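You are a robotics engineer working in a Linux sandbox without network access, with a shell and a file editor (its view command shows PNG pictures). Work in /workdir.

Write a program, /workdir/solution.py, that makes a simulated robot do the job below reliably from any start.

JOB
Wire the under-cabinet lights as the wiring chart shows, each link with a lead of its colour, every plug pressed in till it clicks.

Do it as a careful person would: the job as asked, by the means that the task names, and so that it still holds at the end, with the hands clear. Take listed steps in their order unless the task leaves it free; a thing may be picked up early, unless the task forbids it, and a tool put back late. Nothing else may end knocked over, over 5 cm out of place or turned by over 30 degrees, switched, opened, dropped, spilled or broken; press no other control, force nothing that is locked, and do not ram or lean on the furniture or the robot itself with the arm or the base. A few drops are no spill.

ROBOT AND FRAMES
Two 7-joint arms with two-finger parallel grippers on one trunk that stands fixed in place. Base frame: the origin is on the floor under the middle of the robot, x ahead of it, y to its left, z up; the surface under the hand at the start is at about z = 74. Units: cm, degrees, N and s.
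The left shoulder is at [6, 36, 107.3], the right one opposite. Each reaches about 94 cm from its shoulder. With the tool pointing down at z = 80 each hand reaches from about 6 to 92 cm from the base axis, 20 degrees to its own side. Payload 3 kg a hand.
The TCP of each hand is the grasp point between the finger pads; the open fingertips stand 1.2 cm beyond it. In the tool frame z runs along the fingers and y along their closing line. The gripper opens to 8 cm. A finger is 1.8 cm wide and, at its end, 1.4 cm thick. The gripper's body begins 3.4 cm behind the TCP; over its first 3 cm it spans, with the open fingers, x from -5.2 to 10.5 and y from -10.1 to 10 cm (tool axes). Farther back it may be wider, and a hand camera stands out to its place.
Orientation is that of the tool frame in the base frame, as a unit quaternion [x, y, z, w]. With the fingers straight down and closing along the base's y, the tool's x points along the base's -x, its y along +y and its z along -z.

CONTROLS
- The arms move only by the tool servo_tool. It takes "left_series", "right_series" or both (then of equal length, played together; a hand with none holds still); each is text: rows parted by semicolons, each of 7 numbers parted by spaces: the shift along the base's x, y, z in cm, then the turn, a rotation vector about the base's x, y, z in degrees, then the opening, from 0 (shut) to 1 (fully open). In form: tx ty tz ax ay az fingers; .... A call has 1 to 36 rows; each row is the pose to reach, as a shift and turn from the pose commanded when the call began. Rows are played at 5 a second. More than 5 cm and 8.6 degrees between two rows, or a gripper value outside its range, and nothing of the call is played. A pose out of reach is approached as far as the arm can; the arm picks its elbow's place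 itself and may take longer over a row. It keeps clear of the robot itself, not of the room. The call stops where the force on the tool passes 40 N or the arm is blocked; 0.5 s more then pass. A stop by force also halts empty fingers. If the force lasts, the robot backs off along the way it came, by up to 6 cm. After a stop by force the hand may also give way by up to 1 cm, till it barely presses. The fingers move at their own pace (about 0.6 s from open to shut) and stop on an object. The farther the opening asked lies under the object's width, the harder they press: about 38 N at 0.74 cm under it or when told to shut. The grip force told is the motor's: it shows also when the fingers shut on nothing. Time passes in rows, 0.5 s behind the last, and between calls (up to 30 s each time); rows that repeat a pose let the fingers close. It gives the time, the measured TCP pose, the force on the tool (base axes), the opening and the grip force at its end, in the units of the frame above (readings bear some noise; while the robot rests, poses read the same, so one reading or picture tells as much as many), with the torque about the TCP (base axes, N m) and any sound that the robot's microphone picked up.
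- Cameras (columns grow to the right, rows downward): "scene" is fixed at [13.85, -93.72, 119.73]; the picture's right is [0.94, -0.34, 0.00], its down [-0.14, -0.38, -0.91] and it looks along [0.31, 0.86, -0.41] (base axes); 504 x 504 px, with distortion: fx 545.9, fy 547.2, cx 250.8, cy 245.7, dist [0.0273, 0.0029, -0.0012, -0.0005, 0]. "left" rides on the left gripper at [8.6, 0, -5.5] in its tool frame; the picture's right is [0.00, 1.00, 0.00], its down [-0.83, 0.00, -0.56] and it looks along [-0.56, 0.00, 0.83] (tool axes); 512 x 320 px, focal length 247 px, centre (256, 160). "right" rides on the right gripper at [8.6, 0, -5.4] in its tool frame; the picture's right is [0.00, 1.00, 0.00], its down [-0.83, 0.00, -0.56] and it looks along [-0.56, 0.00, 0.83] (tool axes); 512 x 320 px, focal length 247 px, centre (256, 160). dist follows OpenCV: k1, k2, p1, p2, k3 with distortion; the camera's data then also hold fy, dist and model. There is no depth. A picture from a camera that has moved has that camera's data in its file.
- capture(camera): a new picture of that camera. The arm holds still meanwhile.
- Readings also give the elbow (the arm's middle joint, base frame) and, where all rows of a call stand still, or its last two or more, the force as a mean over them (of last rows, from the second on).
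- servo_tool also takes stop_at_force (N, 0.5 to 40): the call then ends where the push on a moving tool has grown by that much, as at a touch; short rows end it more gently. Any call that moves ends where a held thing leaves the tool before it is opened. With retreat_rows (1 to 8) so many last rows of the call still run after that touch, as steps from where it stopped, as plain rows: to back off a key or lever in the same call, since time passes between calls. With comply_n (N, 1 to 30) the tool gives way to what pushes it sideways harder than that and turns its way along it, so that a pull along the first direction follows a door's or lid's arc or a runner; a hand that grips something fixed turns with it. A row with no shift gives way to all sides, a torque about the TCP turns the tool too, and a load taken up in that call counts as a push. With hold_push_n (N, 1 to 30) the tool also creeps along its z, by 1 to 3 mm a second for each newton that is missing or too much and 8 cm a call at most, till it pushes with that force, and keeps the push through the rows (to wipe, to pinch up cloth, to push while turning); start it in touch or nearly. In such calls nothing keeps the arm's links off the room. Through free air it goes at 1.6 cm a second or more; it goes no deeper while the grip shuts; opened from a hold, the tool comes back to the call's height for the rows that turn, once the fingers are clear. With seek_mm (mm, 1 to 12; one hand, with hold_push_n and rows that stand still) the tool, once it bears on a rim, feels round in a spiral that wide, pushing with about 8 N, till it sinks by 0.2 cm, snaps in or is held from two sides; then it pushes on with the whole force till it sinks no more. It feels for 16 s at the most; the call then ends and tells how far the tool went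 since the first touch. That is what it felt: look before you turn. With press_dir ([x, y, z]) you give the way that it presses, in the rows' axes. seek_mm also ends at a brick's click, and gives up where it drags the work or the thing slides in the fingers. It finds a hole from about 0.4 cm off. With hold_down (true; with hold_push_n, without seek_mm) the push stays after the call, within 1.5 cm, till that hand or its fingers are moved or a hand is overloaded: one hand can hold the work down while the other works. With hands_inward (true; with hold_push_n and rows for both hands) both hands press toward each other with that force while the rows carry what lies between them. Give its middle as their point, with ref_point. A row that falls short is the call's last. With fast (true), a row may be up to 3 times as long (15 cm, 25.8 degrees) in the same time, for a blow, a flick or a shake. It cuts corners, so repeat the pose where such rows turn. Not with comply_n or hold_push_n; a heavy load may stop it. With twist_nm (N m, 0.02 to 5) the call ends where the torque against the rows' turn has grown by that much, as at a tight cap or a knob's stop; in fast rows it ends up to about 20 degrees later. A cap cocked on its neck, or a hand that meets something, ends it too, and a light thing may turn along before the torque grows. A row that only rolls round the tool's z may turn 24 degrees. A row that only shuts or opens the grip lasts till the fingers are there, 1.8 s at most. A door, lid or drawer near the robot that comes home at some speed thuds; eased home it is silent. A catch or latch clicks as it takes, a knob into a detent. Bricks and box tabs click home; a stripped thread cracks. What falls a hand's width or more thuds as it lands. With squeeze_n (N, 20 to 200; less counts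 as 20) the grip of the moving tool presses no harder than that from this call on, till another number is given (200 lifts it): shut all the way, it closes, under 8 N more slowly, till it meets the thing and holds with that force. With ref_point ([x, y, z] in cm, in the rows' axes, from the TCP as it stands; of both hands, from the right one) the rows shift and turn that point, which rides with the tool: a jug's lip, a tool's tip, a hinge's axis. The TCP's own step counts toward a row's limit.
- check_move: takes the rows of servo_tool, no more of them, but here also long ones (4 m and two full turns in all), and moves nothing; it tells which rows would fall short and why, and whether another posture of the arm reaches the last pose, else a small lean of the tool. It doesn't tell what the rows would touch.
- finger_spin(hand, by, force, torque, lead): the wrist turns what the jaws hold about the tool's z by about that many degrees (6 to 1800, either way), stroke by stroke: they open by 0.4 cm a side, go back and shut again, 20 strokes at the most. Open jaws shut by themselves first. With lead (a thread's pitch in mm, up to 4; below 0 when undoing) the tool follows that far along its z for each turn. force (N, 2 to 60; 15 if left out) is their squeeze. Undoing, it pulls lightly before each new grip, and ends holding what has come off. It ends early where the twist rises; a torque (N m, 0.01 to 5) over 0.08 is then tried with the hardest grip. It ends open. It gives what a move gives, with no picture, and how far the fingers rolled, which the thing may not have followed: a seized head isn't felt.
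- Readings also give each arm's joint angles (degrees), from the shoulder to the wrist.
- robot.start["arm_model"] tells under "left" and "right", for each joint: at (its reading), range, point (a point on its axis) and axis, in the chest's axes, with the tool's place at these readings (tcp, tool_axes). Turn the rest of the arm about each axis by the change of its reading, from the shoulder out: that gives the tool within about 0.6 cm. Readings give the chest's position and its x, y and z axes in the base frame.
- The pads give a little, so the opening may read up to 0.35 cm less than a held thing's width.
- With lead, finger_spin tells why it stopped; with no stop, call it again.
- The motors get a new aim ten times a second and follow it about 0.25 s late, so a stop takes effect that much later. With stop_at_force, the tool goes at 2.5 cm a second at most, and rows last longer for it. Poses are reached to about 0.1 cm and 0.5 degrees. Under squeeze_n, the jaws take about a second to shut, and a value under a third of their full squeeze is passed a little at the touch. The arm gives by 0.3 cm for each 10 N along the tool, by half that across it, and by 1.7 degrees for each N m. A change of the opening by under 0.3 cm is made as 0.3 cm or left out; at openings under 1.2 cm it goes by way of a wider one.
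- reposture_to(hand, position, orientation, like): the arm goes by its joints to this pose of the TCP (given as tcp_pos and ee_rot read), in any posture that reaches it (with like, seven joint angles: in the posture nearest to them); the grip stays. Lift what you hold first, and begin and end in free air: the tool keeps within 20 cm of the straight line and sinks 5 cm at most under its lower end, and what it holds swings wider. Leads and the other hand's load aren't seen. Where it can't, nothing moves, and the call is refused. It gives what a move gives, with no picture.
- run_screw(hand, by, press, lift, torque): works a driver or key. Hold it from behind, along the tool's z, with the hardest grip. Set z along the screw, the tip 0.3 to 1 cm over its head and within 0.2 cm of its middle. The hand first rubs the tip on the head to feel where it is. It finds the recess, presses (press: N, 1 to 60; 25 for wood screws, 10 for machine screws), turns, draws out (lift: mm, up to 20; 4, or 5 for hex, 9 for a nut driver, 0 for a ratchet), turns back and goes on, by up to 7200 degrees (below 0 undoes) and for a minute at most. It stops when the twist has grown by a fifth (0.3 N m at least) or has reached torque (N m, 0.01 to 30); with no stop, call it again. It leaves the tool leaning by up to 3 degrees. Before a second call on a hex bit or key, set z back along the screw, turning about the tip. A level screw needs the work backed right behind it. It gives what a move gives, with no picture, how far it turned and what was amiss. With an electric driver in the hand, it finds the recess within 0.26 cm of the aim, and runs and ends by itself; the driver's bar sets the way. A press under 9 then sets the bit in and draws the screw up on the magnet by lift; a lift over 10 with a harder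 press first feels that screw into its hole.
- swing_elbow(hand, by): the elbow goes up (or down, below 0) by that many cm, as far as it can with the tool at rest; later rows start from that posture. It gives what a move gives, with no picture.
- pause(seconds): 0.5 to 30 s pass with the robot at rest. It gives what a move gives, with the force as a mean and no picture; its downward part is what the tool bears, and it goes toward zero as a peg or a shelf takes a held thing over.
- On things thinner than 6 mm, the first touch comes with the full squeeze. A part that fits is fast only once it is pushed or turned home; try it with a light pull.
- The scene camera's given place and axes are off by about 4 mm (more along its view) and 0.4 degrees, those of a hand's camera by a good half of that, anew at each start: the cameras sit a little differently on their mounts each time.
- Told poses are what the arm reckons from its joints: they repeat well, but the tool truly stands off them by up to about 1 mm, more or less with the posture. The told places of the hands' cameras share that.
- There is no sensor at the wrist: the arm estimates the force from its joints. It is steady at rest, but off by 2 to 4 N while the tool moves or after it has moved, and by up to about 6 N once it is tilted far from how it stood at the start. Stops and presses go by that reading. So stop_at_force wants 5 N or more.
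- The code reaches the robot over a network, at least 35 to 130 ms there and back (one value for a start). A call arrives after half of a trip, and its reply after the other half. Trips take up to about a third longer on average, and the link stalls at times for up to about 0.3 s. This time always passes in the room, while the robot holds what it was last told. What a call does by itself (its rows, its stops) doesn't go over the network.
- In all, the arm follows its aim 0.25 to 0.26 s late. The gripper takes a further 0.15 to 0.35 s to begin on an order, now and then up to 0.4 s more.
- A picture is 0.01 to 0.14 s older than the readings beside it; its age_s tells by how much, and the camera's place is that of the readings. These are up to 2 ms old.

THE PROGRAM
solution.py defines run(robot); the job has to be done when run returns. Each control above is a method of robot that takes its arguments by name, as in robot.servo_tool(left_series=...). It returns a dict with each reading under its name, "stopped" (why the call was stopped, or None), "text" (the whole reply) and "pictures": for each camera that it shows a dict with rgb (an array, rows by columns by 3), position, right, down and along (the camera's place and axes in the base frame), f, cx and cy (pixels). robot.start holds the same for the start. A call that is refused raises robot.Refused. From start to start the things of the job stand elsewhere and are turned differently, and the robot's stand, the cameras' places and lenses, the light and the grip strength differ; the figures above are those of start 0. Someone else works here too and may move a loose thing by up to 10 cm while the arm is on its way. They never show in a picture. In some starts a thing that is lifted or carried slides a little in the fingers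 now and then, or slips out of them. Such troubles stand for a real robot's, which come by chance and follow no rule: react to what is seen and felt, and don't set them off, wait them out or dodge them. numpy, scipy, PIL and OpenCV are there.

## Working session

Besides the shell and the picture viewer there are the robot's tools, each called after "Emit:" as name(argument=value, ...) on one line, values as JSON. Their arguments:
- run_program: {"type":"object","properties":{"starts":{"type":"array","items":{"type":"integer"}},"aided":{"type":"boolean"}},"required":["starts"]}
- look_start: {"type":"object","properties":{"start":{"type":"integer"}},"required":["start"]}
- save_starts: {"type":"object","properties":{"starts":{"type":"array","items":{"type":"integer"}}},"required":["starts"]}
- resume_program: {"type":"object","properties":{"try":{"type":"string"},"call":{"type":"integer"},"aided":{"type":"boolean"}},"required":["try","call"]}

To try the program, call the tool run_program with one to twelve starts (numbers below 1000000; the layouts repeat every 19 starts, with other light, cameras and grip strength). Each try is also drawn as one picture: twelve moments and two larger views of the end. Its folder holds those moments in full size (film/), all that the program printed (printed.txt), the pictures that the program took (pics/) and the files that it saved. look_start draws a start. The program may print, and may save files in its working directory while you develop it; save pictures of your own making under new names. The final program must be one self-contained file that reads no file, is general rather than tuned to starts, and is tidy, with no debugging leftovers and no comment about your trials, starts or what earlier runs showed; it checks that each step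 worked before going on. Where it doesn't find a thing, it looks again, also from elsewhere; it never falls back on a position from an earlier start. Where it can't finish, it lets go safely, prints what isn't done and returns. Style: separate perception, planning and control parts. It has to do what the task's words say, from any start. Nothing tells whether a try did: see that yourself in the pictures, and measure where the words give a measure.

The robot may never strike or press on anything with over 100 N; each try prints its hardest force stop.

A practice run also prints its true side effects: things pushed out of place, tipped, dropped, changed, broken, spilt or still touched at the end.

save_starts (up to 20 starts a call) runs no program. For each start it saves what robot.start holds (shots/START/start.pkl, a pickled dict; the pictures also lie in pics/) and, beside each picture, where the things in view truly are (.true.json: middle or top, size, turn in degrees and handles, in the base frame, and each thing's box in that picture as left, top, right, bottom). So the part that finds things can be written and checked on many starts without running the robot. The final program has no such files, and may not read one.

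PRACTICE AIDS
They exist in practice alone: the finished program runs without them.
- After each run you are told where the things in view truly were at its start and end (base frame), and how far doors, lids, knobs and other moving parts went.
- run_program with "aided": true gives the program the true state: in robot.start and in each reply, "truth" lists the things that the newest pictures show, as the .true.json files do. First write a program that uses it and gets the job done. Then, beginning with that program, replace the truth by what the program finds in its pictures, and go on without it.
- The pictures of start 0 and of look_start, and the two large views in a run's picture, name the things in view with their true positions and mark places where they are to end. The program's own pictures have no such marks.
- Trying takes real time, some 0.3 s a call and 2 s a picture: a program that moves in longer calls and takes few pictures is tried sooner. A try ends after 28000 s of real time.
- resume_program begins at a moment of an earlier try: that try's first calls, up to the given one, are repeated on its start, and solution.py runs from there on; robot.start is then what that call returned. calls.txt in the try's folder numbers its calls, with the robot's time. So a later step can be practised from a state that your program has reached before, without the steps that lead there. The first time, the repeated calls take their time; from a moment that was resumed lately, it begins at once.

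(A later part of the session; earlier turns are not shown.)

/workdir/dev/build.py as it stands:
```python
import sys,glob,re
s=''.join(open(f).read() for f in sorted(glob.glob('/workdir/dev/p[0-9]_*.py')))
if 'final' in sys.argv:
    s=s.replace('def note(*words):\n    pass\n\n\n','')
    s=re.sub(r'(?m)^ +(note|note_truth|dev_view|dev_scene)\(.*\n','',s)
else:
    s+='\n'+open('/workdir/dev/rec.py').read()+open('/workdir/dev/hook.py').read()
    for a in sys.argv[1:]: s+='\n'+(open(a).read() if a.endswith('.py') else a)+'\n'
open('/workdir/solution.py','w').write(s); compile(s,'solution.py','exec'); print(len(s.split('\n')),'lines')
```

```bash
cd /workdir && cat dev/p2_plan.py
```

```text
# ======================================================================================================
# Planning
# ======================================================================================================

CAMERA_IN_TOOL, CAMERA_PITCH = np.array([8.6, 0.0, -5.45]), 56.0
GATE_Z, LOOSE_CARRY_Z, TETHERED_CARRY_Z = TABLE_Z + 32.0, TABLE_Z + 22.0, TABLE_Z + 16.0
GRIP_BACK, OVER_SOCKET, NEAREST_LIFT_X = 3.1, 1.8, 39.0
FACE_OFFSET, EDGE_OFFSET = 0.93, 0.55
FULL_WIDTH, APPROACH_WIDTH, RELEASE_WIDTH = 8.0, 2.9, 2.2
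INFEASIBLE = 1e3

# Places (board frame) that a tethered plug from the hub's far side passes on its way to a socket. Coming straight over
# the hub, the hand would drive the cord's slack ahead of it and under the plug; from the side, it keeps it behind.
DETOURS = {
    "sink IN": ((0.9, -4.4, 17.0), (10.9, -3.4, 17.0), (10.9, 6.9, 16.0)),
    "range IN": ((0.9, 3.5, 17.0), (10.9, 2.5, 17.0), (10.9, -6.9, 16.0)),
}

# Sockets in which a plug bound for the back row may rest, to be gripped anew more steeply than on the table.
RESTS = {"sink IN": "hub IN", "range IN": "hub 3"}


def crowding(gap, least, ample):
    """The cost of a gap: nothing when it is ample, infeasible under the least."""
    return (1 - ramp(gap, least, ample)) ** 2 + INFEASIBLE * (gap < least)


def edge_points(boxes, spacing):
    """Points along the edges of boxes."""
    points = []
    for low, high in boxes:
        for a, b in itertools.combinations(box_corners(low, high), 2):
            if np.count_nonzero(a != b) == 1:
                points.append(np.linspace(a, b, 1 + int(np.ceil(np.linalg.norm(a - b) / spacing))))
    return np.unique(np.round(np.concatenate(points), 2), axis=0)


def cord_between(one, other):
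    """The likely run of the cord between two plugs: a smooth curve of the cord's length."""
    a, b, share = one.at(RELIEF_END), other.at(RELIEF_END), np.linspace(0, 1, 26)[:, None]
    for reach in np.arange(2.0, 18.0, 0.5):
        curve = ((1 - share) ** 3 * a + 3 * share * (1 - share) ** 2 * (a - reach * one.axis)
                 + 3 * share ** 2 * (1 - share) * (b - reach * other.axis) + share ** 3 * b)
        if np.linalg.norm(np.diff(curve, axis=0), axis=1).sum() > CORD_LENGTH - 2:
            break
    return curve


def tether(seated, free):
    """The likely run of a cord from a seated plug to a free one, which it leaves straight; without its last part."""
    a, apex, share = seated.at(RELIEF_END), free.at(RELIEF_END + 11), np.linspace(0, 1, 13)[:, None]
    curve = (1 - share) ** 2 * a + 2 * share * (1 - share) * (a - 6 * seated.axis) + share ** 2 * apex
    return np.r_[curve, free.at(RELIEF_END + np.arange(10, 5, -1))]


def cord_piece(colour, point, along, board):
    """A piece of cord as if it were a plug, so placed that a grip on that plug takes the cord at this point."""
    axis, height = unit(along * [1, 1, 0]), max(point[2], board.place[2] + 0.55)
    return Plug(colour, np.r_[point[:2], height] + (GRIP_BACK - BODY_MIDDLE) * axis, axis)


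def covers(upper, lower):
    """Whether a lead lies on another: where two cross, the cord that its plug holds up runs over the other's loop."""
    legs = np.concatenate([plug.at(np.arange(11.0)) for plug in upper])
    return upper != lower and np.linalg.norm((cord_between(*lower)[4:-4, None] - legs)[..., :2], axis=-1).min() < 1.2


class Obstacles:
    """The table, the board, the chart and seated plugs, which are firm, and loose plugs and cords, which give way."""

    def __init__(self, board, seated=(), loose=(), cords=()):
        self.board = board
        self.boxes = [standing_box(box) for box in (PLATE, KNOB, *(box for box, _ in DEVICES))]
        corners = np.concatenate([box_corners(*box)[1::2] for box in self.boxes])
        self.firm = np.concatenate([np.c_[to_outer(board.pose, corners), np.zeros(len(corners))],
                                    *map(self._spheres, seated)])
        self.loose = np.concatenate([np.zeros((0, 4)), *map(self._spheres, loose)])
        cords = np.concatenate([np.zeros((0, 3)), *cords])
        self.cords = np.c_[cords, np.full(len(cords), CORD_RADIUS)]

    @staticmethod
    def _spheres(plug):
        return np.c_[plug.at([0.4, 1.5, 2.3, 3.1, 4.3]), [0.3, 0.75, 0.75, 0.75, 0.35]]

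    def distance(self, points, boxes):
        """Distance of points from the table, the chart, the next workplace and boxes on the board."""
        local = to_inner(self.board.pose, points).astype(np.float32)
        x, y, z = np.moveaxis(local, -1, 0)
        lean = np.radians(CHART_LEAN)
        chart = np.maximum.reduce([(CHART_FOOT - x) * np.cos(lean) + z * np.sin(lean), z - CHART_TOP,
                                   np.abs(y) - CHART_HALF_WIDTH])
        distance = np.minimum.reduce([z, chart, box_distance(local, *standing_box(NEIGHBOUR))])
        near = (z < max(high[2] for _, high in boxes) + 12) & (x > -12)
        distance[near] = np.minimum.reduce([distance[near]] + [box_distance(local[near], *box) for box in boxes])
        return distance

    def headroom(self, points):
        """Distance of points from the table, the chart and the room that the board takes with its plugs in."""
        return self.distance(points, [standing_box(PLATE[:4] + (8.5,))])

    def room_around(self, points):
        """Least distance of points from loose plugs and cords."""
        things = np.concatenate([self.loose, self.cords])
        return np.linalg.norm(points[:, None] - things[:, :3], axis=-1).min(initial=20.0)

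    @staticmethod
    def _from_hand(poses, width, spheres):
        """Gaps between the hand at poses and those of the spheres that lie near any of them."""
        places = poses[..., :3, 3].reshape(-1, 3)
        spheres = spheres[box_distance(spheres[:, :3], places.min(0), places.max(0)) < 18]
        local = to_inner(poses, spheres[:, :3]).astype(np.float32)
        distances = [box_distance(local, *box) for box in HAND_BOXES + finger_boxes(width)]
        return np.minimum.reduce(distances) - spheres[:, 3]

    def clearance(self, poses, width):
        """Least gap between the hand at these poses and the firm things."""
        outline = np.concatenate([edge_points(HAND_BOXES, 1.5), edge_points(finger_boxes(width), 1.2)])
        return np.minimum(self.distance(to_outer(poses, outline), self.boxes).min(-1),
                          self._from_hand(poses, width, self.firm).min(-1, initial=20.0))

    def squeeze(self, poses, width):
        """Least gap between the hand at these poses and the loose plugs."""
        return self._from_hand(poses, width, self.loose).min(-1, initial=20.0)

    def brush(self, poses, width):
        """How much the hand at these poses would push cords and, worse, loose plugs aside."""
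        cords, plugs = (np.minimum(self._from_hand(poses, width, spheres) - 0.5, 0)
                        for spheres in (self.cords, self.loose))
        return np.sqrt((cords ** 2).sum(-1) + 25 * (plugs ** 2).sum(-1))


class Arm:
    """The kinematics of one arm, for many postures at once."""

    def __init__(self, model, chest, side):
        self.side, self.zero = side, np.array(model["at"], float)
        self.low, self.high = np.array(model["range"], float).T
        self.points = to_outer(chest, model["point"])
        self.axes = unit(np.array(model["axis"], float) @ chest[:3, :3].T)
        self.tool = chest @ make_pose(model["tcp"], Rotation.from_matrix(np.array(model["tool_axes"]).T).as_matrix())
        self.shoulders = to_outer(chest, np.array(model["point"][1]) * [[1, 1, 1], [1, -1, 1]])

    def forward(self, joints):
        """The tool's poses, the points and axes of the joints, and the Jacobians (lengths in units of 25 cm)."""
        rotation, shift = np.tile(np.eye(3), (len(joints), 1, 1)), np.zeros((len(joints), 3))
        points, axes = [], []
        for point, axis, angle in zip(self.points, self.axes, np.radians(joints - self.zero).T):
            points.append(rotation @ point + shift)
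            axes.append(rotation @ axis)
            cross = np.cross(np.eye(3), axis)
            rotation = rotation @ (np.eye(3) + np.multiply.outer(np.sin(angle), cross)
                                   + np.multiply.outer(1 - np.cos(angle), cross @ cross))
            shift = points[-1] - rotation @ point
        tool, points, axes = make_pose(shift, rotation) @ self.tool, np.stack(points, 1), np.stack(axes, 1)
        return tool, points, axes, np.concatenate([np.cross(axes, tool[:, None, :3, 3] - points) / 25, axes], 2)

    def solve(self, joints, targets, rounds, centring):
        """Postures near the given ones that reach the targets, drawn a little toward the joints' middles."""
        middle, half = (self.low + self.high) / 2, (self.high - self.low) / 2
        for left in range(rounds, 0, -1):
            tool, _, _, jacobian = self.forward(joints)
            error = np.c_[(targets[:, :3, 3] - tool[:, :3, 3]) / 25,
                          np.radians(rotation_vector(targets[:, :3, :3] @ transposed(tool[:, :3, :3])))]
            error /= np.maximum(1, np.linalg.norm(error, axis=1, keepdims=True) / 0.5)
            wish = -centring * (left > 1) * ((joints - middle) / half) ** 3
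            error -= (wish[:, None] @ jacobian)[:, 0]
            weights = np.linalg.solve(transposed(jacobian) @ jacobian + 1e-3 * np.eye(6), error[..., None])
            joints = np.clip(joints + np.degrees(wish + (jacobian @ weights)[..., 0]), self.low, self.high)
        return joints

    def strain(self, joints, targets, obstacles):
        """The cost of postures: for nearness to the joints' ends, to a singularity and to things."""
        tool, points, axes, jacobian = self.forward(joints)
        distance, angle = pose_gap(tool, targets)
        margin = np.minimum(joints - self.low, self.high - joints)
        dexterity = np.sqrt(np.abs(np.linalg.eigvalsh(transposed(jacobian) @ jacobian)[:, 0]))
        elbow, wrist, bulge = points[:, 3], points[:, 5], -7.5 * self.side * axes[:, 5]
        links = np.stack([tool[:, :3, 3] - back * tool[:, :3, 2] for back in (16, 25)]
                         + [wrist, wrist + bulge, 0.75 * wrist + 0.25 * elbow + 0.7 * bulge,
                            0.4 * wrist + 0.6 * elbow, elbow], 1)
        to_columns = np.min([box_distance(links, top - 40 * UP, top + 10 * UP) for top in self.shoulders], (0, 2))
        gap = np.minimum(obstacles.headroom(links).min(1) - 6.0, to_columns - 16.0)
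        return (crowding(margin, 4, 30).sum(1) + 1.5 * crowding(dexterity, 0.08, 0.35) + 1.5 * crowding(gap, 0, 5)
                + INFEASIBLE * ((distance > 0.5) | (angle > 2)))

    def track(self, joints, paths, obstacles):
        """The worst strain on each path (second axis; the first runs along it) when it is begun in these postures."""
        joints = self.solve(joints, paths[0], 2, 0.0)
        cost, alive = np.zeros(len(joints)), np.arange(len(joints))
        for targets in [paths[0], *subdivide(paths, 7.0, 15.0)]:
            before, joints = joints, self.solve(joints, targets[alive], 3, 0.005)
            whirl = (np.abs(joints - before)[:, :6].max(1) / 40) ** 2
            cost[alive] = np.maximum(cost[alive], self.strain(joints, targets[alive], obstacles) + whirl)
            alive, joints = alive[cost[alive] < INFEASIBLE], joints[cost[alive] < INFEASIBLE]
            if not len(alive):
                break
        return cost

    def postures_for(self, paths, obstacles, random, seeds):
        """For each path the best posture to begin it in, and its cost."""
        count = paths.shape[1]
        paths = np.repeat(paths, seeds, axis=1)
        spread = random.uniform(-1, 1, (count * seeds, 7)) * [70, 40, 70, 40, 160, 40, 150]
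        first = self.solve(np.clip([0, 10, 0, 115, 0, 50, -45] + spread, self.low, self.high), paths[0], 30, 0.2)
        cost = self.track(first, paths, obstacles)
        best = cost.reshape(count, seeds).argmin(1) + seeds * np.arange(count)
        return first[best], cost[best]


def viewpoint(target, azimuth, elevation, distance):
    """The tool's pose at which its camera looks at a target; at azimuth 0 it looks from the robot's side."""
    rotation = turn("z", azimuth) @ turn("y", elevation - CAMERA_PITCH) @ DOWN
    along = turn("z", azimuth) @ turn("y", elevation) @ [1.0, 0.0, 0.0]
    return make_pose(np.asarray(target) - distance * along - rotation @ CAMERA_IN_TOOL, rotation)


def gate_over(poses):
    """Poses high over these, where the arm is free to change its posture."""
    place = poses[..., :3, 3]
    return make_pose(np.stack([np.clip(place[..., 0], 44, 58), place[..., 1], np.maximum(place[..., 2], GATE_Z)], -1),
                     poses[..., :3, :3])


def at_height(poses, height):
    return shifted(poses, np.multiply.outer(height - poses[..., 2, 3], UP))


def grip_pose(slant, offset):
    """The tool in a plug's frame: slanted against the plug (above 0 with the camera on the pin's side)."""
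    slant = np.asarray(slant, float)
    return make_pose(np.stack(np.broadcast_arrays(np.sign(slant) * offset, 0.0, -GRIP_BACK), -1), turn("y", -slant))


def leaning(grip, lean):
    """A grip with its plug leant about the tip, so that the hand stands more upright."""
    return make_pose(np.zeros(3), turn("y", lean * np.sign(grip[0, 3]))) @ grip


def righted(grip, leant):
    """The grip that a hand which held a plug leaning takes on it once it stands upright."""
    return make_pose(grip[..., :3, 3], leant[..., :3, :3])


def backed_off(frames, tools, distance):
    """Tool poses drawn back from plugs, half along the fingers and half square to the plug."""
    back = -tools[..., :3, 2]
    square = unit(back - frames[..., :3, 2] * (back * frames[..., :3, 2]).sum(-1, keepdims=True))
    return shifted(tools, distance * unit(back + square))


def airlift(starts, descent, height, long_way):
    """Ways up from poses, across at a height and down through others. Across, the hand may roll the long way round."""
    lifted, staged = at_height(starts, height), at_height(descent[0], height)
    lifted[:, 0, 3] = np.maximum(lifted[:, 0, 3], NEAREST_LIFT_X)
    z0, z1 = lifted[:, :3, 2], staged[:, :3, 2]
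    pivot, swing = np.cross(z0, z1), np.degrees(np.arccos(np.clip((z0 * z1).sum(-1), -1, 1)))
    rest = transposed(turn(pivot, swing) @ lifted[:, :3, :3]) @ staged[:, :3, :3]
    roll = np.degrees(np.arctan2(rest[:, 1, 0], rest[:, 0, 0]))
    roll = roll - 360 * np.sign(roll) * long_way
    crossing = [make_pose(lifted[:, :3, 3] * (1 - share) + staged[:, :3, 3] * share,
                          turn(pivot, swing * share) @ lifted[:, :3, :3] @ turn("z", roll * share))
                for share in np.linspace(0, 1, 7)]
    return np.array([shifted(starts, 2.0 * UP), *crossing, *descent])


@dataclass
class Entry:
    """How an arm begins a path: at a gate, in a posture."""
    hand: str
    gate: np.ndarray
    joints: np.ndarray
    cost: float


@dataclass
class Transfer:
    """A way to take a plug and bring it to a goal."""
    entry: Entry
    plug: Plug
    goal: Plug
    frame: np.ndarray       # the plug's frame, with y the way the fingers close
    grip: np.ndarray        # the tool in that frame
    hover: np.ndarray
    carry: np.ndarray       # the tool's poses after the grasp
    home: np.ndarray        # the tool on the plug at its goal

    @property
    def leans(self):
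        """Whether the plug comes to its goal leaning."""
        return pose_gap(self.home @ np.linalg.inv(self.grip), self.goal.frame())[0] > 0.1

    def near_home(self, deeper, higher):
        """The tool's last pose, raised, and moved square to the plug so that this comes deeper between the fingers."""
        square = unit((self.home @ np.linalg.inv(self.grip))[:3, 0] * [1, 1, 0])
        return shifted(self.home, higher * UP - deeper * np.sign(self.grip[0, 3]) * square)


def cheapest_first(transfers):
    return sorted(transfers, key=lambda transfer: transfer.entry.cost)


class Planner:
    """Chooses the arm, the grasp, the way and the hand's bearing at the socket."""

    ARCH_BEARING, ARCH_SPAN = 68.0, 7.5

    # Slants of the hand against a plug, with their costs. At a small slant the hand's body pushes the cord of a
    # raised plug, and with it the plug; below 0 that cord is apt to catch on the camera.
    LYING_SLANTS = {40: 0.1, 46: 0.2, 55: 0.4, 65: 0.7, 75: 1.3, -58: 0.5, -65: 0.7, -75: 1.3}
    UPRIGHT_SLANTS = {34: 3.0, 42: 0.2, 50: 0.0, 60: 0.4, 72: 1.1, -50: 3.0, -60: 1.2, -72: 1.5}
    CORD_SLANTS = {90: 0.0, -90: 0.0, 75: 0.6, -75: 0.6}

    # Leans of a tethered plug as it meets its socket, with their costs: in the back row the hand has to stand steeply.
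    LEANS = {0: 0.0, 8: 0.8, 16: 2.5}

    # A plug that slips kinks its cord, so a tethered one is rather made to land anew than moved at a higher cost.
    FAIR_COST = 6.0

    def __init__(self, arms):
        self.arms, self.random = arms, np.random.default_rng(0)
        self.variety = 0.0      # chance in the costs, so that a new try differs from a failed one

    def chance(self, count):
        return self.variety * self.random.random(count)

    def jitter(self, size):
        return size * self.variety * self.random.uniform(-1, 1)

    def can_follow(self, hand, joints, path, obstacles):
        """Whether the arm, from this posture, keeps clear of things and of its joints' ends on a path."""
        return self.arms[hand].track(np.array([joints], float), np.array(path)[:, None], obstacles)[0] < INFEASIBLE

    def tours(self, hands, poses, obstacles):
        """Ways to begin a round of viewpoints, best first."""
        path = np.array([gate_over(poses[0]), *poses, gate_over(poses[-1])])
        if obstacles.clearance(np.array(subdivide(path, 3.0, 15.0)), FULL_WIDTH).min() < 1.0:
            return []
        entries = []
        for rank, hand in enumerate(hands):
            joints, cost = self.arms[hand].postures_for(path[:, None], obstacles, self.random, 60)
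            entries += [Entry(hand, path[0], joints[0], cost[0] + 0.6 * rank)] * int(cost[0] < INFEASIBLE)
        return sorted(entries, key=lambda entry: entry.cost)

    def grasps(self, plug, obstacles, slants, rolls):
        """The costs, rolls, slants and offsets of the grips that can be had on a plug.

        A grip by two edges is less sure than one by two faces, and has to lie nearer to the middle of the pads.
        """
        roll, slant = np.array(list(itertools.product(rolls, slants)), float).T
        edgewise = np.sin(np.radians(2 * roll)) ** 2
        offset = np.where(edgewise > 0.5, EDGE_OFFSET, FACE_OFFSET)
        frames = plug.frame() @ make_pose(np.zeros(3), turn("z", roll))
        tools = frames @ grip_pose(slant, offset)
        way_in = np.array([backed_off(frames, tools, distance) for distance in (1.5, 3.5, 6.0, 9.0)])
        cost = (crowding(obstacles.clearance(tools, APPROACH_WIDTH), 0.0, 0.8)
                + crowding(obstacles.clearance(way_in, APPROACH_WIDTH).min(0), 0.3, 1.5)
                + 0.7 * obstacles.brush(np.array([tools, *way_in]), APPROACH_WIDTH).max(0)
                + INFEASIBLE * plug.lying * (obstacles.squeeze(tools, APPROACH_WIDTH) < -0.6)
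                + edgewise ** 2 + np.array([slants[key] for key in slant]) + self.chance(len(roll)))
        return list(zip(*(column[cost < INFEASIBLE] for column in (cost, roll, slant, offset))))

    def insertions(self, seated, grip, leant, obstacles):
        """The rolls and frames of a plug in its socket, and their costs for a grip that meets it leaning."""
        rolls = np.arange(0, 360, 10.0)
        frames = seated.frame() @ make_pose(np.zeros(3), turn("z", rolls))
        home = frames @ righted(grip, leant)
        cost = (crowding(obstacles.clearance(np.array([frames @ leant, home]), RELEASE_WIDTH).min(0), 0.2, 1.2)
                + crowding(obstacles.clearance(backed_off(frames, home, 4.0), RELEASE_WIDTH), 0.3, 1.5)
                + 0.15 * obstacles.brush(home, RELEASE_WIDTH)
                + 0.6 * (1 + np.sign(grip[0, 3]) * frames[:, :3, 0] @ obstacles.board.pose[:3, 0]))
        return rolls, frames, cost + self.chance(len(rolls))

    def landing(self, seated, rolls, obstacles, bias, skew):
        """The costs of rolls of a lead's only seated plug, by where its cord arches and lets the other plug land."""
        front, left = [[-1, 0, 0], [0, 1, 0]] @ (obstacles.board.pose[:3, :3] @ turn("z", skew)).T
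        arch = (seated.frame()[:3, :3] @ turn("z", rolls))[:, :, 1]
        places = seated.centre + self.ARCH_SPAN * arch + 1.5 * front
        gaps = np.linalg.norm(places[:, None, :2] - obstacles.loose[:, :2], axis=-1).min(1, initial=10.0)
        return (15 * (arch @ front - np.sin(np.radians(self.ARCH_BEARING))) ** 2 + 1 - ramp(gaps, 1.5, 4.5)
                + np.maximum(bias * arch @ left, 0))

    def transfers(self, plug, socket, at_plug, at_socket, tethered):
        """Ways to bring a plug over a socket, best first. Unless it is tethered, its cord bends toward its y."""
        board, by_grip, options = at_plug.board, {}, []
        seated, bias, skew = board.seated_plug(plug.colour, socket), self.jitter(6), self.jitter(30 * self.variety)
        if plug.lying:
            plug = plug.rolled(90 * round(plug.roll / 90) - plug.roll)
        choices = (self.LYING_SLANTS, range(0, 360, 90)) if plug.lying else (self.UPRIGHT_SLANTS, range(0, 360, 15))
        for (grasp_cost, roll, slant, offset), lean in itertools.product(self.grasps(plug, at_plug, *choices),
                                                                         self.LEANS if tethered else [0]):
            grip = grip_pose(slant, offset)
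            if (slant, offset, lean) not in by_grip:
                by_grip[slant, offset, lean] = self.insertions(seated, grip, leaning(grip, lean), at_socket)
            rolls, ends, cost = by_grip[slant, offset, lean]
            held = roll if offset == EDGE_OFFSET else 90 * round(roll / 90)     # the pads turn the faces their way
            if tethered:
                cost = cost + grasp_cost + self.LEANS[lean] + (pose_gap(plug.frame(roll), ends)[1] / 130) ** 2
            else:
                cost = cost + grasp_cost + self.landing(seated, rolls - held, at_socket, bias, skew)
            options += [(cost[k], plug.rolled(roll - held), seated.rolled(rolls[k] - held), held,
                         grip, leaning(grip, lean))
                        for k in np.argsort(cost)[:12 if plug.lying else 4] if cost[k] < INFEASIBLE]
        if not tethered:
            return self._best_ways(options, self.loose_route(board), (False, True), at_socket)
        ways = self._best_ways(options, self.tethered_route(plug, socket, board), (False,), at_socket)
        return [transfer for transfer in ways if transfer.entry.cost < self.FAIR_COST + 3 * self.variety]

    def loose_route(self, board):
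        """High enough for the other plug to hang free, down before the board, and in to the socket."""
        run_up = (6 + self.jitter(3)) * board.pose[:3, 0]

        def route(grasp, home, long_way):
            over = shifted(home, (OVER_SOCKET + PIN_END) * UP)
            return airlift(grasp, [shifted(over, -run_up), over], LOOSE_CARRY_Z, long_way)

        return route

    @staticmethod
    def tethered_route(plug, socket, board):
        """No higher than the cord allows, and round the plug's seated mate where it would have to pass over it."""
        detour, y = DETOURS.get(socket, ()), to_inner(board.pose, [plug.centre])[0, 1]
        if detour and abs(y - detour[0][1]) > abs(y - detour[-1][1]):
            detour = ()

        def route(grasp, home, long_way):
            over = shifted(home, (OVER_SOCKET + PIN_END) * UP)
            descent = [make_pose(board.point(place), over[:, :3, :3]) for place in detour] + [over]
            return airlift(grasp, descent, max(TETHERED_CARRY_Z, descent[0][:, 2, 3].max()), long_way)

        return route

    def lay_downs(self, plug, cord, obstacles):
        """Ways to lift a lead by its cord and draw it out in free room, with its plugs trailing toward the board."""
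        board, spots, options = obstacles.board, [], []
        for y in range(-36, 37, 4):
            room = obstacles.room_around(to_outer(board.pose, [(x, y, 0.5) for x in range(-26, -2, 3)]))
            spots.append((4 * (1 - ramp(room, 2, 9)) + abs(y) / 40 + self.chance(1)[0], y))
        for k in (8, 10, 12, 14, 16):
            piece = cord_piece(plug.colour, cord[k], cord[k + 1] - cord[k - 1], board)
            side = np.sign((plug.centre - cord[k]) @ piece.frame()[:3, 1])
            for cost, roll, slant, offset in self.grasps(piece, obstacles, self.CORD_SLANTS, (0, 180)):
                grip = grip_pose(slant, offset)
                for (crowd, y), bearing in itertools.product(sorted(spots)[:3], (-20, 0, 20)):
                    along = board.pose[:3, :3] @ turn("z", bearing) @ [0.0, -side, 0.0]
                    goal = cord_piece(plug.colour, board.point((-25.0, y, 1.0)), along, board)
                    options.append((cost + crowd + abs(k - 12) / 4 + abs(bearing) / 40, piece, goal, roll, grip, grip))

        def route(grasp, home, long_way):
            arc = [shifted(home, back * board.pose[:3, 0] + up * UP)
                   for back, up in ((19, 18), (9, 15), (3, 8), (0, 0))]
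            return airlift(grasp, arc, LOOSE_CARRY_Z, long_way)

        return self._best_ways(options, route, (False, True), obstacles)

    def _best_ways(self, options, route, long_ways, obstacles):
        """Transfers for the cheapest options; where there are few, postures are searched for more widely."""
        options, found = sorted(options, key=lambda option: option[0]), []
        for first, seeds in ((0, 12), (40, 12), (80, 12), (120, 12), (0, 60), (40, 60), (160, 20)):
            if first < len(options) and (len(found) < 6 or found[0].entry.cost > options[first][0] + 1.5 * seeds / 12):
                batch = [option + (way,) for option in options[first:first + 40] for way in long_ways]
                found = cheapest_first(found + self._ways(batch, route, obstacles, seeds))
        return found

    def _ways(self, options, route, obstacles, seeds):
        """The transfers that an arm can follow.

        An option is a cost, a plug, its goal, a roll, the tool in the frames of those two, and a way round.
        """
        cost, plugs, goals, rolls, grips, leant, long_way = map(np.array, zip(*options))
        frames, ends = (np.array([plug.frame(roll) for plug, roll in zip(column, rolls)]) for column in (plugs, goals))
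        grasp, home = frames @ grips, ends @ righted(grips, leant)
        hover, away = backed_off(frames, grasp, 9.0), backed_off(ends, home, 6.0)
        carry = route(grasp, ends @ leant, long_way)
        cost = cost + crowding(obstacles.clearance(np.array(subdivide(carry, 3.0, 20.0)), 1.3).min(0), 0.3, 1.5)
        paths = np.array([gate_over(hover), hover, grasp, *carry, home, away, at_height(away, GATE_Z)])
        found = []
        for hand in HANDS:
            joints, strain = self.arms[hand].postures_for(paths, obstacles, self.random, seeds)
            found += [Transfer(Entry(hand, paths[0, k], joints[k], cost[k] + strain[k]), plugs[k], goals[k], frames[k],
                               grips[k], hover[k], carry[:, k], home[k])
                      for k in np.flatnonzero(cost + strain < INFEASIBLE)]
        return found
```

```bash
cd /workdir && cat dev/p3_control.py; mkdir -p dev/old/v050 && cp dev/p*.py dev/old/v050/
```

```text
# ======================================================================================================
# Control
# ======================================================================================================

class Setback(Exception):
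    """A step did not work out."""


class Refusal(Setback):
    """The robot refused a call; nothing moved."""


class Rig:
    """The robot's controls, in terms of poses, with its newest readings."""

    def __init__(self, robot):
        self.robot, self.readings = robot, dict(robot.start)
        self.mounts = {hand: np.zeros(6) for hand in HANDS}
        self.opening = {hand: FULL_WIDTH for hand in HANDS}
        self.sounds = []
        chest = make_pose(self.readings["chest position"], np.array(self.readings["chest axes"]).T)
        self.arms = {hand: Arm(robot.start["arm_model"][hand], chest, SIDE[hand]) for hand in HANDS}

    def call(self, control, **arguments):
        try:
            reply = getattr(self.robot, control)(**arguments)
        except self.robot.Refused as refusal:
            raise Refusal(f"{control} was refused: {refusal}") from None
        self.readings.update(reply)
        self.sounds += [sound for line in reply["text"].splitlines() if line.startswith("heard")
                        for sound in re.findall("snap|pop", line)]
        return reply

    def pose(self, hand):
        return make_pose(self.readings[hand + "_tcp_pos"],
                         Rotation.from_quat(self.readings[hand + "_ee_rot"]).as_matrix())

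    def joints(self, hand):
        return self.readings[hand + "_joint angles"]

    def width(self, hand):
        return self.readings[hand + "_gripper_width"]

    def holds_plug(self, hand):
        return self.opening[hand] == 0 and 1.0 < self.width(hand) < 1.9

    def view(self, hand):
        picture = self.call("capture", camera=hand)["pictures"][hand]
        return View(picture, hand, self.pose(hand), self.width(hand), self.mounts[hand])

    def series(self, hand, poses):
        """The rows that lead the hand through poses, as an argument of servo_tool."""
        start, poses = self.pose(hand), np.array(poses)
        rows = np.c_[poses[:, :3, 3] - start[:3, 3], rotation_vector(poses[:, :3, :3] @ start[:3, :3].T),
                     np.full(len(poses), self.opening[hand] / FULL_WIDTH)]
        return {hand + "_series": ";".join(" ".join(f"{value:.3f}" for value in row) for row in rows)}

    def in_reach(self, hand, poses):
        """Whether the arm can follow a path from where it stands."""
        poses = subdivide([self.pose(hand), *poses], 40.0, 50.0)
        return "every row is in reach" in self.call("check_move", **self.series(hand, poses))["text"]

    def follow(self, hand, poses, step=4.0, angle=7.5, **options):
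        """Move through poses. Gives why the move was stopped, or None."""
        rows = subdivide([self.pose(hand), *poses], step, angle)
        while rows:
            turned = pose_gap(self.pose(hand), np.array(rows[:36]))[1]
            count = max(1, int(np.argmax(np.r_[turned, 180] > 150)))
            part, rows = subdivide([self.pose(hand), rows[0]], 4.8, 8.3) + rows[1:count], rows[count:]
            part, rows = part[:36], part[36:] + rows
            stopped = self.call("servo_tool", **self.series(hand, part), **options)["stopped"]
            if stopped:
                return stopped
        return None

    def go(self, hand, poses, **options):
        """Move through poses, which must succeed. A move that begins under load ends short, and is then completed."""
        for rest, within in ((poses, 0.25), (poses[-1:], 0.6)):
            stopped = self.follow(hand, rest, **options)
            distance, angle = pose_gap(self.pose(hand), poses[-1])
            if not stopped and distance < within and angle < 3.0:
                return
            if stopped or distance > 3.0:
                break
        raise Setback(f"the {hand} hand did not arrive: {stopped or 'it fell short'}")

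    def stay(self, hand, rows, **options):
        return self.call("servo_tool", **self.series(hand, [self.pose(hand)] * rows), **options)["stopped"]

    def seek(self, hand, force):
        """Feel downward for a hole and press into it. Tells whether the tool sank in."""
        felt = self.stay(hand, 3, hold_push_n=force, seek_mm=6, press_dir=[0, 0, -1]) or ""
        went = re.search(r"first touch: \[[^]]*, (\S+)\]", self.readings["text"])
        return "sank" in felt or bool(went) and float(went[1]) < -0.18

    def set_fingers(self, hand, width):
        self.opening[hand] = width
        self.stay(hand, 4)

    def reposture(self, hand, pose, joints, halvings=2):
        """Go by the joints from one high pose to another; a way that is refused is tried in halves."""
        try:
            self.call("reposture_to", hand=hand, position=pose[:3, 3].tolist(),
                      orientation=Rotation.from_matrix(pose[:3, :3]).as_quat().tolist(), like=list(map(float, joints)))
        except Refusal:
            if not halvings:
                raise
            middle = (np.array(self.joints(hand)) + joints) / 2
            rotation = self.arms[hand].forward(middle[None])[0][0, :3, :3]
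            via = gate_over(make_pose((self.pose(hand)[:3, 3] + pose[:3, 3]) / 2 + 4 * UP, rotation))
            self.reposture(hand, via, middle, halvings - 1)
            self.reposture(hand, pose, joints, halvings - 1)
        if pose_gap(self.pose(hand), pose)[0] > 1.5:
            raise Setback(f"the {hand} arm did not reach its new posture")
```

```bash
cd /workdir && python dev/build.py && cat tmp/t64.py && cat dev/hook.py | head -80
```

```text
1790 lines
# tethered transfers in short
import glob,re,sys
import numpy as np
np.set_printoptions(precision=2,suppress=True,linewidth=200)
back='-a' not in sys.argv
for f in sorted(sum((glob.glob(f'runs/{p}*/trace.txt') for p in sys.argv[1:]),[])):
    for s in open(f).read().split('=====')[1:]:
        link=eval(re.match(r' (\(.*?\))',s)[1]); teth='\nfree' in s.split('\ntransfer')[0]
        if not teth or back and link[2] not in('range IN','sink IN'): continue
        t=re.search(r'mine az (\S+) tilt (\d+)',s)
        parts=s.split('\ntransfer')[1:]
        for part in parts or ['']:
            m=re.match(r' (\w+) (\S+) slant (\S+) offset (\S+) droll (\S+).*? lean (\d+)',part)
            if not m: print(f[5:17],link[2],'no transfer'); continue
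            sl,off=float(m[3]),float(m[4]); a=np.radians(sl); nom=-off*np.array([np.cos(a),0,-np.sin(a)])+0.7*np.array([np.sin(a),0,np.cos(a)])
            pre=part.split('seek_mm')[0]
            N=[(np.array(list(map(float,q[1].split()))),int(q[0])) for q in re.findall(r'tilt (\d+) in tool \[(.*?)\]',pre[pre.rfind('\n  ',0,pre.rfind('capture')):])]
            o=min(N,key=lambda n:np.linalg.norm(n[0]-nom)) if N else None
            sk=re.search(r'\nseek (\[.*?\]) turned (\S+) w (\S+) (\w+) (\w+)',part); sb=re.search(r'SETBACK (.*)',part)
            print(f[5:17],link[2][:5],'RESEAT'*('RESEAT' in s),t and t.groups(),m[1][0],'cost',m[2],'s',m[3],'off',m[4],'dr',m[5],'lean',m[6],'|',o and ((o[0]-nom)[::2],o[1]),'| seek',sk and (sk[1],sk[4][0],sk[5][0]),'regrips',part.count('\nregrip'),sb[1][:40] if sb else '')
_run=run
def run(robot):
    global note,note_truth,dev_view,dev_scene
    np.set_printoptions(precision=2,suppress=True,linewidth=250)
    rec=Rec(robot); note=rec.note
    def note_truth(p):
        T=[t for t in (rec.truth or []) if 'plug' in t['name']]
        if T:
            t=min(T,key=lambda t:np.linalg.norm(p.at(2.4)-t['centre']))
            note('truth',t['name'],t['centre'],'yaw',t.get('yaw'),'tilt',t.get('tilt'),'| err',p.at(2.4)-t['centre'],'mine az %.0f tilt %.0f'%(np.degrees(np.arctan2(p.axis[1],p.axis[0])),np.degrees(np.arccos(-p.axis[2]))))
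    def dev_view(rig,h): rig.view(h)
    def dev_scene(rig): rig.call('capture',camera='scene')
    try: _run(rec)
    except Exception:
        import traceback; note(traceback.format_exc()); print(traceback.format_exc()[-600:])
    finally: rec.save()
```

Emit:
run_program(starts=[147,150,110,100,119,105], aided=true)

```text
start 147: the program ran to its end; ended at 943 s after 373 calls; force stops 1, the hardest at 45 N; side effects: none; picture: runs/050_start147/film.png
truly, at the start (base frame, cm): black link lead middle [38.2, 24.0, 74.3]; black barrel plug middle [46.4, 27.1, 74.6], turned -84.0 degrees; black barrel plug middle [46.9, 22.6, 74.6], turned -84.0 degrees; red link lead middle [25.7, 4.1, 74.3]; red barrel plug middle [34.0, 6.5, 74.6], turned -88.0 degrees; red barrel plug middle [34.1, 2.0, 74.6], turned -88.0 degrees; white link lead middle [32.7, -6.8, 74.3]; white barrel plug middle [41.3, -5.5, 74.6], turned -96.0 degrees; white barrel plug middle [40.9, -9.9, 74.6], turned -96.0 degrees; white link lead middle [34.4, -19.5, 74.5]; white barrel plug middle [41.8, -15.1, 74.6], turned -72.0 degrees; white barrel plug middle [43.1, -18.8, 74.7], turned -72.0 degrees; white link lead middle [38.3, -39.5, 74.3]; white barrel plug middle [46.8, -37.3, 74.6], turned -90.0 degrees; white barrel plug middle [46.8, -41.8, 74.6], turned -90.0 degrees; blue link lead middle [37.2, -25.4, 74.3]
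truly, at the end (base frame, cm): blue link lead middle [58.5, -39.9, 87.4]; blue barrel plug middle [61.9, -42.0, 79.2], turned 149.0 degrees; blue barrel plug middle [53.9, -38.2, 79.2], turned 31.0 degrees; leg socket middle [30.5, -71.1, 76.3], turned -90.0 degrees; leg socket middle [39.3, -71.1, 76.3], turned -90.0 degrees; leg socket middle [30.5, -82.6, 76.3], turned -90.0 degrees; leg socket middle [39.3, -82.6, 76.3], turned -90.0 degrees; toe kick clip middle [48.9, -73.0, 75.5], turned -90.0 degrees; lock pin middle [57.5, -71.6, 76.2], turned -90.0 degrees

start 150: the program ran to its end; ended at 1929 s after 884 calls; force stops 1, the hardest at 41 N; side effects: none; picture: runs/050_start150/film.png
truly, at the start (base frame, cm): black link lead middle [41.8, 37.4, 74.3]; black barrel plug middle [50.5, 37.5, 74.6], turned -105.0 degrees; black barrel plug middle [49.4, 33.1, 74.6], turned -105.0 degrees; red link lead middle [38.3, 22.7, 74.3]; red barrel plug middle [45.2, 28.0, 74.6], turned -67.0 degrees; red barrel plug middle [47.0, 23.9, 74.6], turned -67.0 degrees; white link lead middle [40.1, 13.4, 74.3]; white barrel plug middle [48.8, 13.9, 74.6], turned -101.0 degrees; white barrel plug middle [47.9, 9.5, 74.7], turned -101.0 degrees; white link lead middle [48.3, 10.1, 74.3]; white barrel plug middle [56.9, 8.4, 74.6], turned -115.0 degrees; white barrel plug middle [55.0, 4.4, 74.6], turned -115.0 degrees; white link lead middle [44.4, -29.6, 74.3]; white barrel plug middle [52.1, -25.6, 74.6], turned -78.0 degrees; white barrel plug middle [53.1, -30.0, 74.6], turned -77.0 degrees; blue link lead middle [39.7, -17.9, 74.3]
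truly, at the end (base frame, cm): black link lead middle [65.1, 28.9, 88.1]; black barrel plug middle [63.9, 26.3, 79.8], turned 71.0 degrees; black barrel plug middle [63.9, 33.5, 80.2], turned 41.0 degrees; red link lead middle [61.6, 17.6, 86.3]; red barrel plug middle [63.9, 19.7, 79.8], turned 150.0 degrees; red barrel plug middle [63.9, 11.8, 79.8], turned 112.0 degrees; white link lead middle [62.1, 7.4, 80.3]; white barrel plug middle [56.5, 6.5, 75.4], turned 142.0 degrees; white barrel plug middle [63.9, 3.4, 79.8], turned -179.0 degrees; white link lead middle [48.3, 10.0, 74.3]; white barrel plug middle [56.7, 8.7, 74.6], turned -117.0 degrees; white barrel plug middle [55.0, 4.1, 74.6], turned -115.0 degrees; white link lead middle [44.4, -29.6, 74.3]; white barrel plug middle [52.2, -25.6, 74.6], turned -77.0 degrees; white barrel plug middle [53.1, -30.0, 74.6], turned -77.0 degrees; blue link lead middle [68.6, -24.9, 87.4]
The white link needs another try: the fingers hold no plug.
The white link needs another try: the fingers hold no plug.
The white link needs another try: something is in the fingers' way.
The white link needs another try: something is in the fingers' way.
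Not done: the white link between hub 2 and range IN.
Not done: the white link between hub 1 and sink IN.
Not done: the white link between hub 3 and nook IN.

start 110: the program ran to its end; ended at 940 s after 379 calls; force stops 0; side effects: none; picture: runs/050_start110/film.png
truly, at the start (base frame, cm): black link lead middle [37.2, 40.4, 74.3]; black barrel plug middle [45.8, 41.9, 74.6], turned -95.0 degrees; black barrel plug middle [45.4, 37.4, 74.6], turned -95.0 degrees; red link lead middle [40.7, 25.7, 74.3]; red barrel plug middle [48.7, 29.1, 74.6], turned -82.0 degrees; red barrel plug middle [49.4, 24.6, 74.6], turned -82.0 degrees; white link lead middle [45.3, 14.1, 74.3]; white barrel plug middle [53.9, 15.4, 74.6], turned -96.0 degrees; white barrel plug middle [53.4, 10.9, 74.6], turned -96.0 degrees; white link lead middle [47.0, -3.5, 74.3]; white barrel plug middle [55.4, -1.0, 74.6], turned -88.0 degrees; white barrel plug middle [55.5, -5.5, 74.6], turned -88.0 degrees; white link lead middle [42.4, -18.0, 74.3]; white barrel plug middle [50.6, -21.1, 74.6], turned -125.0 degrees; white barrel plug middle [48.0, -24.8, 74.6], turned -125.0 degrees; blue link lead middle [47.1, -11.1, 74.3]
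truly, at the end (base frame, cm): black link lead middle [64.6, 29.1, 88.3]; black barrel plug middle [63.9, 26.3, 79.8], turned 89.0 degrees; black barrel plug middle [63.9, 33.5, 80.2], turned 40.0 degrees; red link lead middle [62.5, 17.1, 87.1]; red barrel plug middle [63.9, 19.7, 79.8], turned 151.0 degrees; red barrel plug middle [63.8, 11.8, 79.9], turned 81.0 degrees; white link lead middle [67.5, 13.7, 83.5]; white barrel plug middle [71.9, 13.0, 79.2], turned 81.0 degrees; white barrel plug middle [63.9, 7.6, 79.8], turned 40.0 degrees; white link lead middle [69.3, 3.8, 84.3]; white barrel plug middle [71.9, -1.0, 79.3], turned 91.0 degrees; white barrel plug middle [63.9, 3.4, 79.8], turned -20.0 degrees; white link lead middle [63.5, -4.5, 87.3]; white barrel plug middle [63.9, -0.8, 79.8], turned 141.0 degrees; white barrel plug middle [63.9, -9.3, 79.3], turned 111.0 degrees; blue link lead middle [68.9, -24.4, 87.2]

start 100: the program ran to its end; ended at 915 s after 380 calls; force stops 0; side effects: none; picture: runs/050_start100/film.png
truly, at the start (base frame, cm): black link lead middle [35.6, 27.0, 74.3]; black barrel plug middle [43.4, 31.1, 74.6], turned -77.0 degrees; black barrel plug middle [44.4, 26.7, 74.6], turned -77.0 degrees; red link lead middle [40.2, 11.7, 74.3]; red barrel plug middle [47.6, 16.2, 74.6], turned -74.0 degrees; red barrel plug middle [48.9, 11.8, 74.6], turned -74.0 degrees; white link lead middle [42.8, 3.8, 74.3]; white barrel plug middle [51.5, 4.5, 74.6], turned -100.0 degrees; white barrel plug middle [50.7, 0.1, 74.6], turned -100.0 degrees; white link lead middle [37.4, -10.8, 74.3]; white barrel plug middle [45.2, -6.7, 74.6], turned -77.0 degrees; white barrel plug middle [46.2, -11.1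, 74.6], turned -77.0 degrees; white link lead middle [39.1, -37.2, 74.3]; white barrel plug middle [47.8, -37.7, 74.6], turned -108.0 degrees; white barrel plug middle [46.4, -42.0, 74.6], turned -108.0 degrees; blue link lead middle [43.6, -24.2, 74.3]
truly, at the end (base frame, cm): black link lead middle [59.0, 20.7, 87.8]; black barrel plug middle [58.9, 23.5, 80.2], turned 150.0 degrees; black barrel plug middle [59.0, 16.3, 79.9], turned 90.0 degrees; red link lead middle [59.6, 5.2, 88.0]; red barrel plug middle [58.9, 1.8, 79.8], turned 79.0 degrees; red barrel plug middle [58.9, 9.7, 79.8], turned 30.0 degrees; white link lead middle [64.2, -5.7, 84.1]; white barrel plug middle [66.9, -11.0, 79.2], turned 90.0 degrees; white barrel plug middle [58.9, -6.6, 79.8], turned 30.0 degrees; white link lead middle [62.8, 3.4, 82.6]; white barrel plug middle [66.9, 3.0, 79.2], turned 81.0 degrees; white barrel plug middle [58.8, -2.4, 79.8], turned -19.0 degrees; white link lead middle [58.3, -14.3, 87.3]; white barrel plug middle [58.9, -10.8, 79.8], turned 141.0 degrees; white barrel plug middle [58.8, -19.2, 79.2], turned 110.0 degrees; blue link lead middle [63.5, -35.0, 87.4]

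start 119: the program ran to its end; ended at 977 s after 379 calls; force stops 2, the hardest at 61 N; side effects: none; picture: runs/050_start119/film.png
truly, at the start (base frame, cm): black link lead middle [35.6, 27.0, 74.3]; black barrel plug middle [43.4, 31.1, 74.6], turned -77.0 degrees; black barrel plug middle [44.4, 26.7, 74.6], turned -77.0 degrees; red link lead middle [40.2, 11.7, 74.3]; red barrel plug middle [47.6, 16.2, 74.6], turned -74.0 degrees; red barrel plug middle [48.9, 11.8, 74.6], turned -74.0 degrees; white link lead middle [42.8, 3.8, 74.3]; white barrel plug middle [51.5, 4.5, 74.6], turned -100.0 degrees; white barrel plug middle [50.7, 0.1, 74.6], turned -100.0 degrees; white link lead middle [37.4, -10.8, 74.3]; white barrel plug middle [45.2, -6.7, 74.6], turned -77.0 degrees; white barrel plug middle [46.2, -11.1, 74.6], turned -77.0 degrees; white link lead middle [39.1, -37.2, 74.3]; white barrel plug middle [47.8, -37.7, 74.6], turned -108.0 degrees; white barrel plug middle [46.4, -42.0, 74.6], turned -108.0 degrees; blue link lead middle [43.6, -24.2, 74.3]
truly, at the end (base frame, cm): black link lead middle [58.7, 20.7, 87.7]; black barrel plug middle [58.9, 23.5, 80.2], turned 150.0 degrees; black barrel plug middle [59.0, 16.3, 79.8], turned 91.0 degrees; red link lead middle [59.8, 5.2, 88.0]; red barrel plug middle [58.9, 1.8, 79.8], turned 79.0 degrees; red barrel plug middle [58.9, 9.7, 79.8], turned 38.0 degrees; white link lead middle [64.9, -5.9, 84.0]; white barrel plug middle [66.9, -11.0, 79.2], turned 90.0 degrees; white barrel plug middle [58.9, -6.7, 79.9], turned 40.0 degrees; white link lead middle [62.8, 3.3, 82.2]; white barrel plug middle [66.9, 3.0, 79.2], turned 80.0 degrees; white barrel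 plug middle [58.9, -2.4, 79.8], turned -19.0 degrees; white link lead middle [59.3, -14.7, 87.2]; white barrel plug middle [58.9, -10.8, 79.8], turned 140.0 degrees; white barrel plug middle [58.9, -19.2, 79.2], turned 100.0 degrees; blue link lead middle [63.6, -34.8, 87.3]

start 105: the program ran to its end; ended at 1790 s after 862 calls; force stops 0; side effects: none; picture: runs/050_start105/film.png
truly, at the start (base frame, cm): black link lead middle [41.7, 26.3, 74.5]; black barrel plug middle [48.3, 32.2, 74.6], turned -62.0 degrees; black barrel plug middle [49.9, 28.6, 74.6], turned -60.0 degrees; red link lead middle [43.5, 21.0, 74.4]; red barrel plug middle [52.1, 21.8, 74.6], turned -100.0 degrees; red barrel plug middle [51.5, 17.2, 74.6], turned -100.0 degrees; white link lead middle [50.5, -0.6, 74.3]; white barrel plug middle [57.3, 4.9, 74.6], turned -65.0 degrees; white barrel plug middle [59.2, 0.8, 74.6], turned -65.0 degrees; white link lead middle [53.0, -8.8, 75.0]; white barrel plug middle [61.5, -7.0, 74.6], turned -95.0 degrees; white barrel plug middle [61.0, -11.4, 74.6], turned -95.0 degrees; white link lead middle [53.1, -23.7, 74.3]; white barrel plug middle [61.3, -26.7, 74.6], turned -125.0 degrees; white barrel plug middle [58.7, -30.4, 74.6], turned -125.0 degrees; blue link lead middle [44.3, -11.3, 74.3]
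truly, at the end (base frame, cm): black link lead middle [71.0, 24.1, 87.8]; black barrel plug middle [68.9, 21.3, 79.8], turned 70.0 degrees; black barrel plug middle [68.9, 28.5, 80.2], turned 40.0 degrees; red link lead middle [68.0, 12.1, 87.3]; red barrel plug middle [68.9, 14.7, 79.8], turned 151.0 degrees; red barrel plug middle [69.0, 6.8, 79.8], turned 110.0 degrees; white link lead middle [70.8, -4.3, 79.6]; white barrel plug middle [63.8, -1.4, 75.6], turned 52.0 degrees; white barrel plug middle [68.9, -1.6, 79.9], turned -29.0 degrees; white link lead middle [53.1, -9.2, 74.7]; white barrel plug middle [61.5, -6.9, 74.6], turned -97.0 degrees; white barrel plug middle [61.4, -12.2, 74.6], turned -97.0 degrees; white link lead middle [52.5, -24.9, 74.3]; white barrel plug middle [61.3, -26.8, 74.6], turned -118.0 degrees; white barrel plug middle [58.8, -30.6, 74.6], turned -114.0 degrees; blue link lead middle [74.1, -29.3, 87.2]
The white link needs another try: the fingers hold no plug.
The black link needs another try: the plug is no longer where it was.
The white link needs another try: something is in the fingers' way.
Not done: the white link between hub 2 and range IN.
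Not done: the white link between hub 1 and sink IN.
Not done: the white link between hub 3 and nook IN.
```

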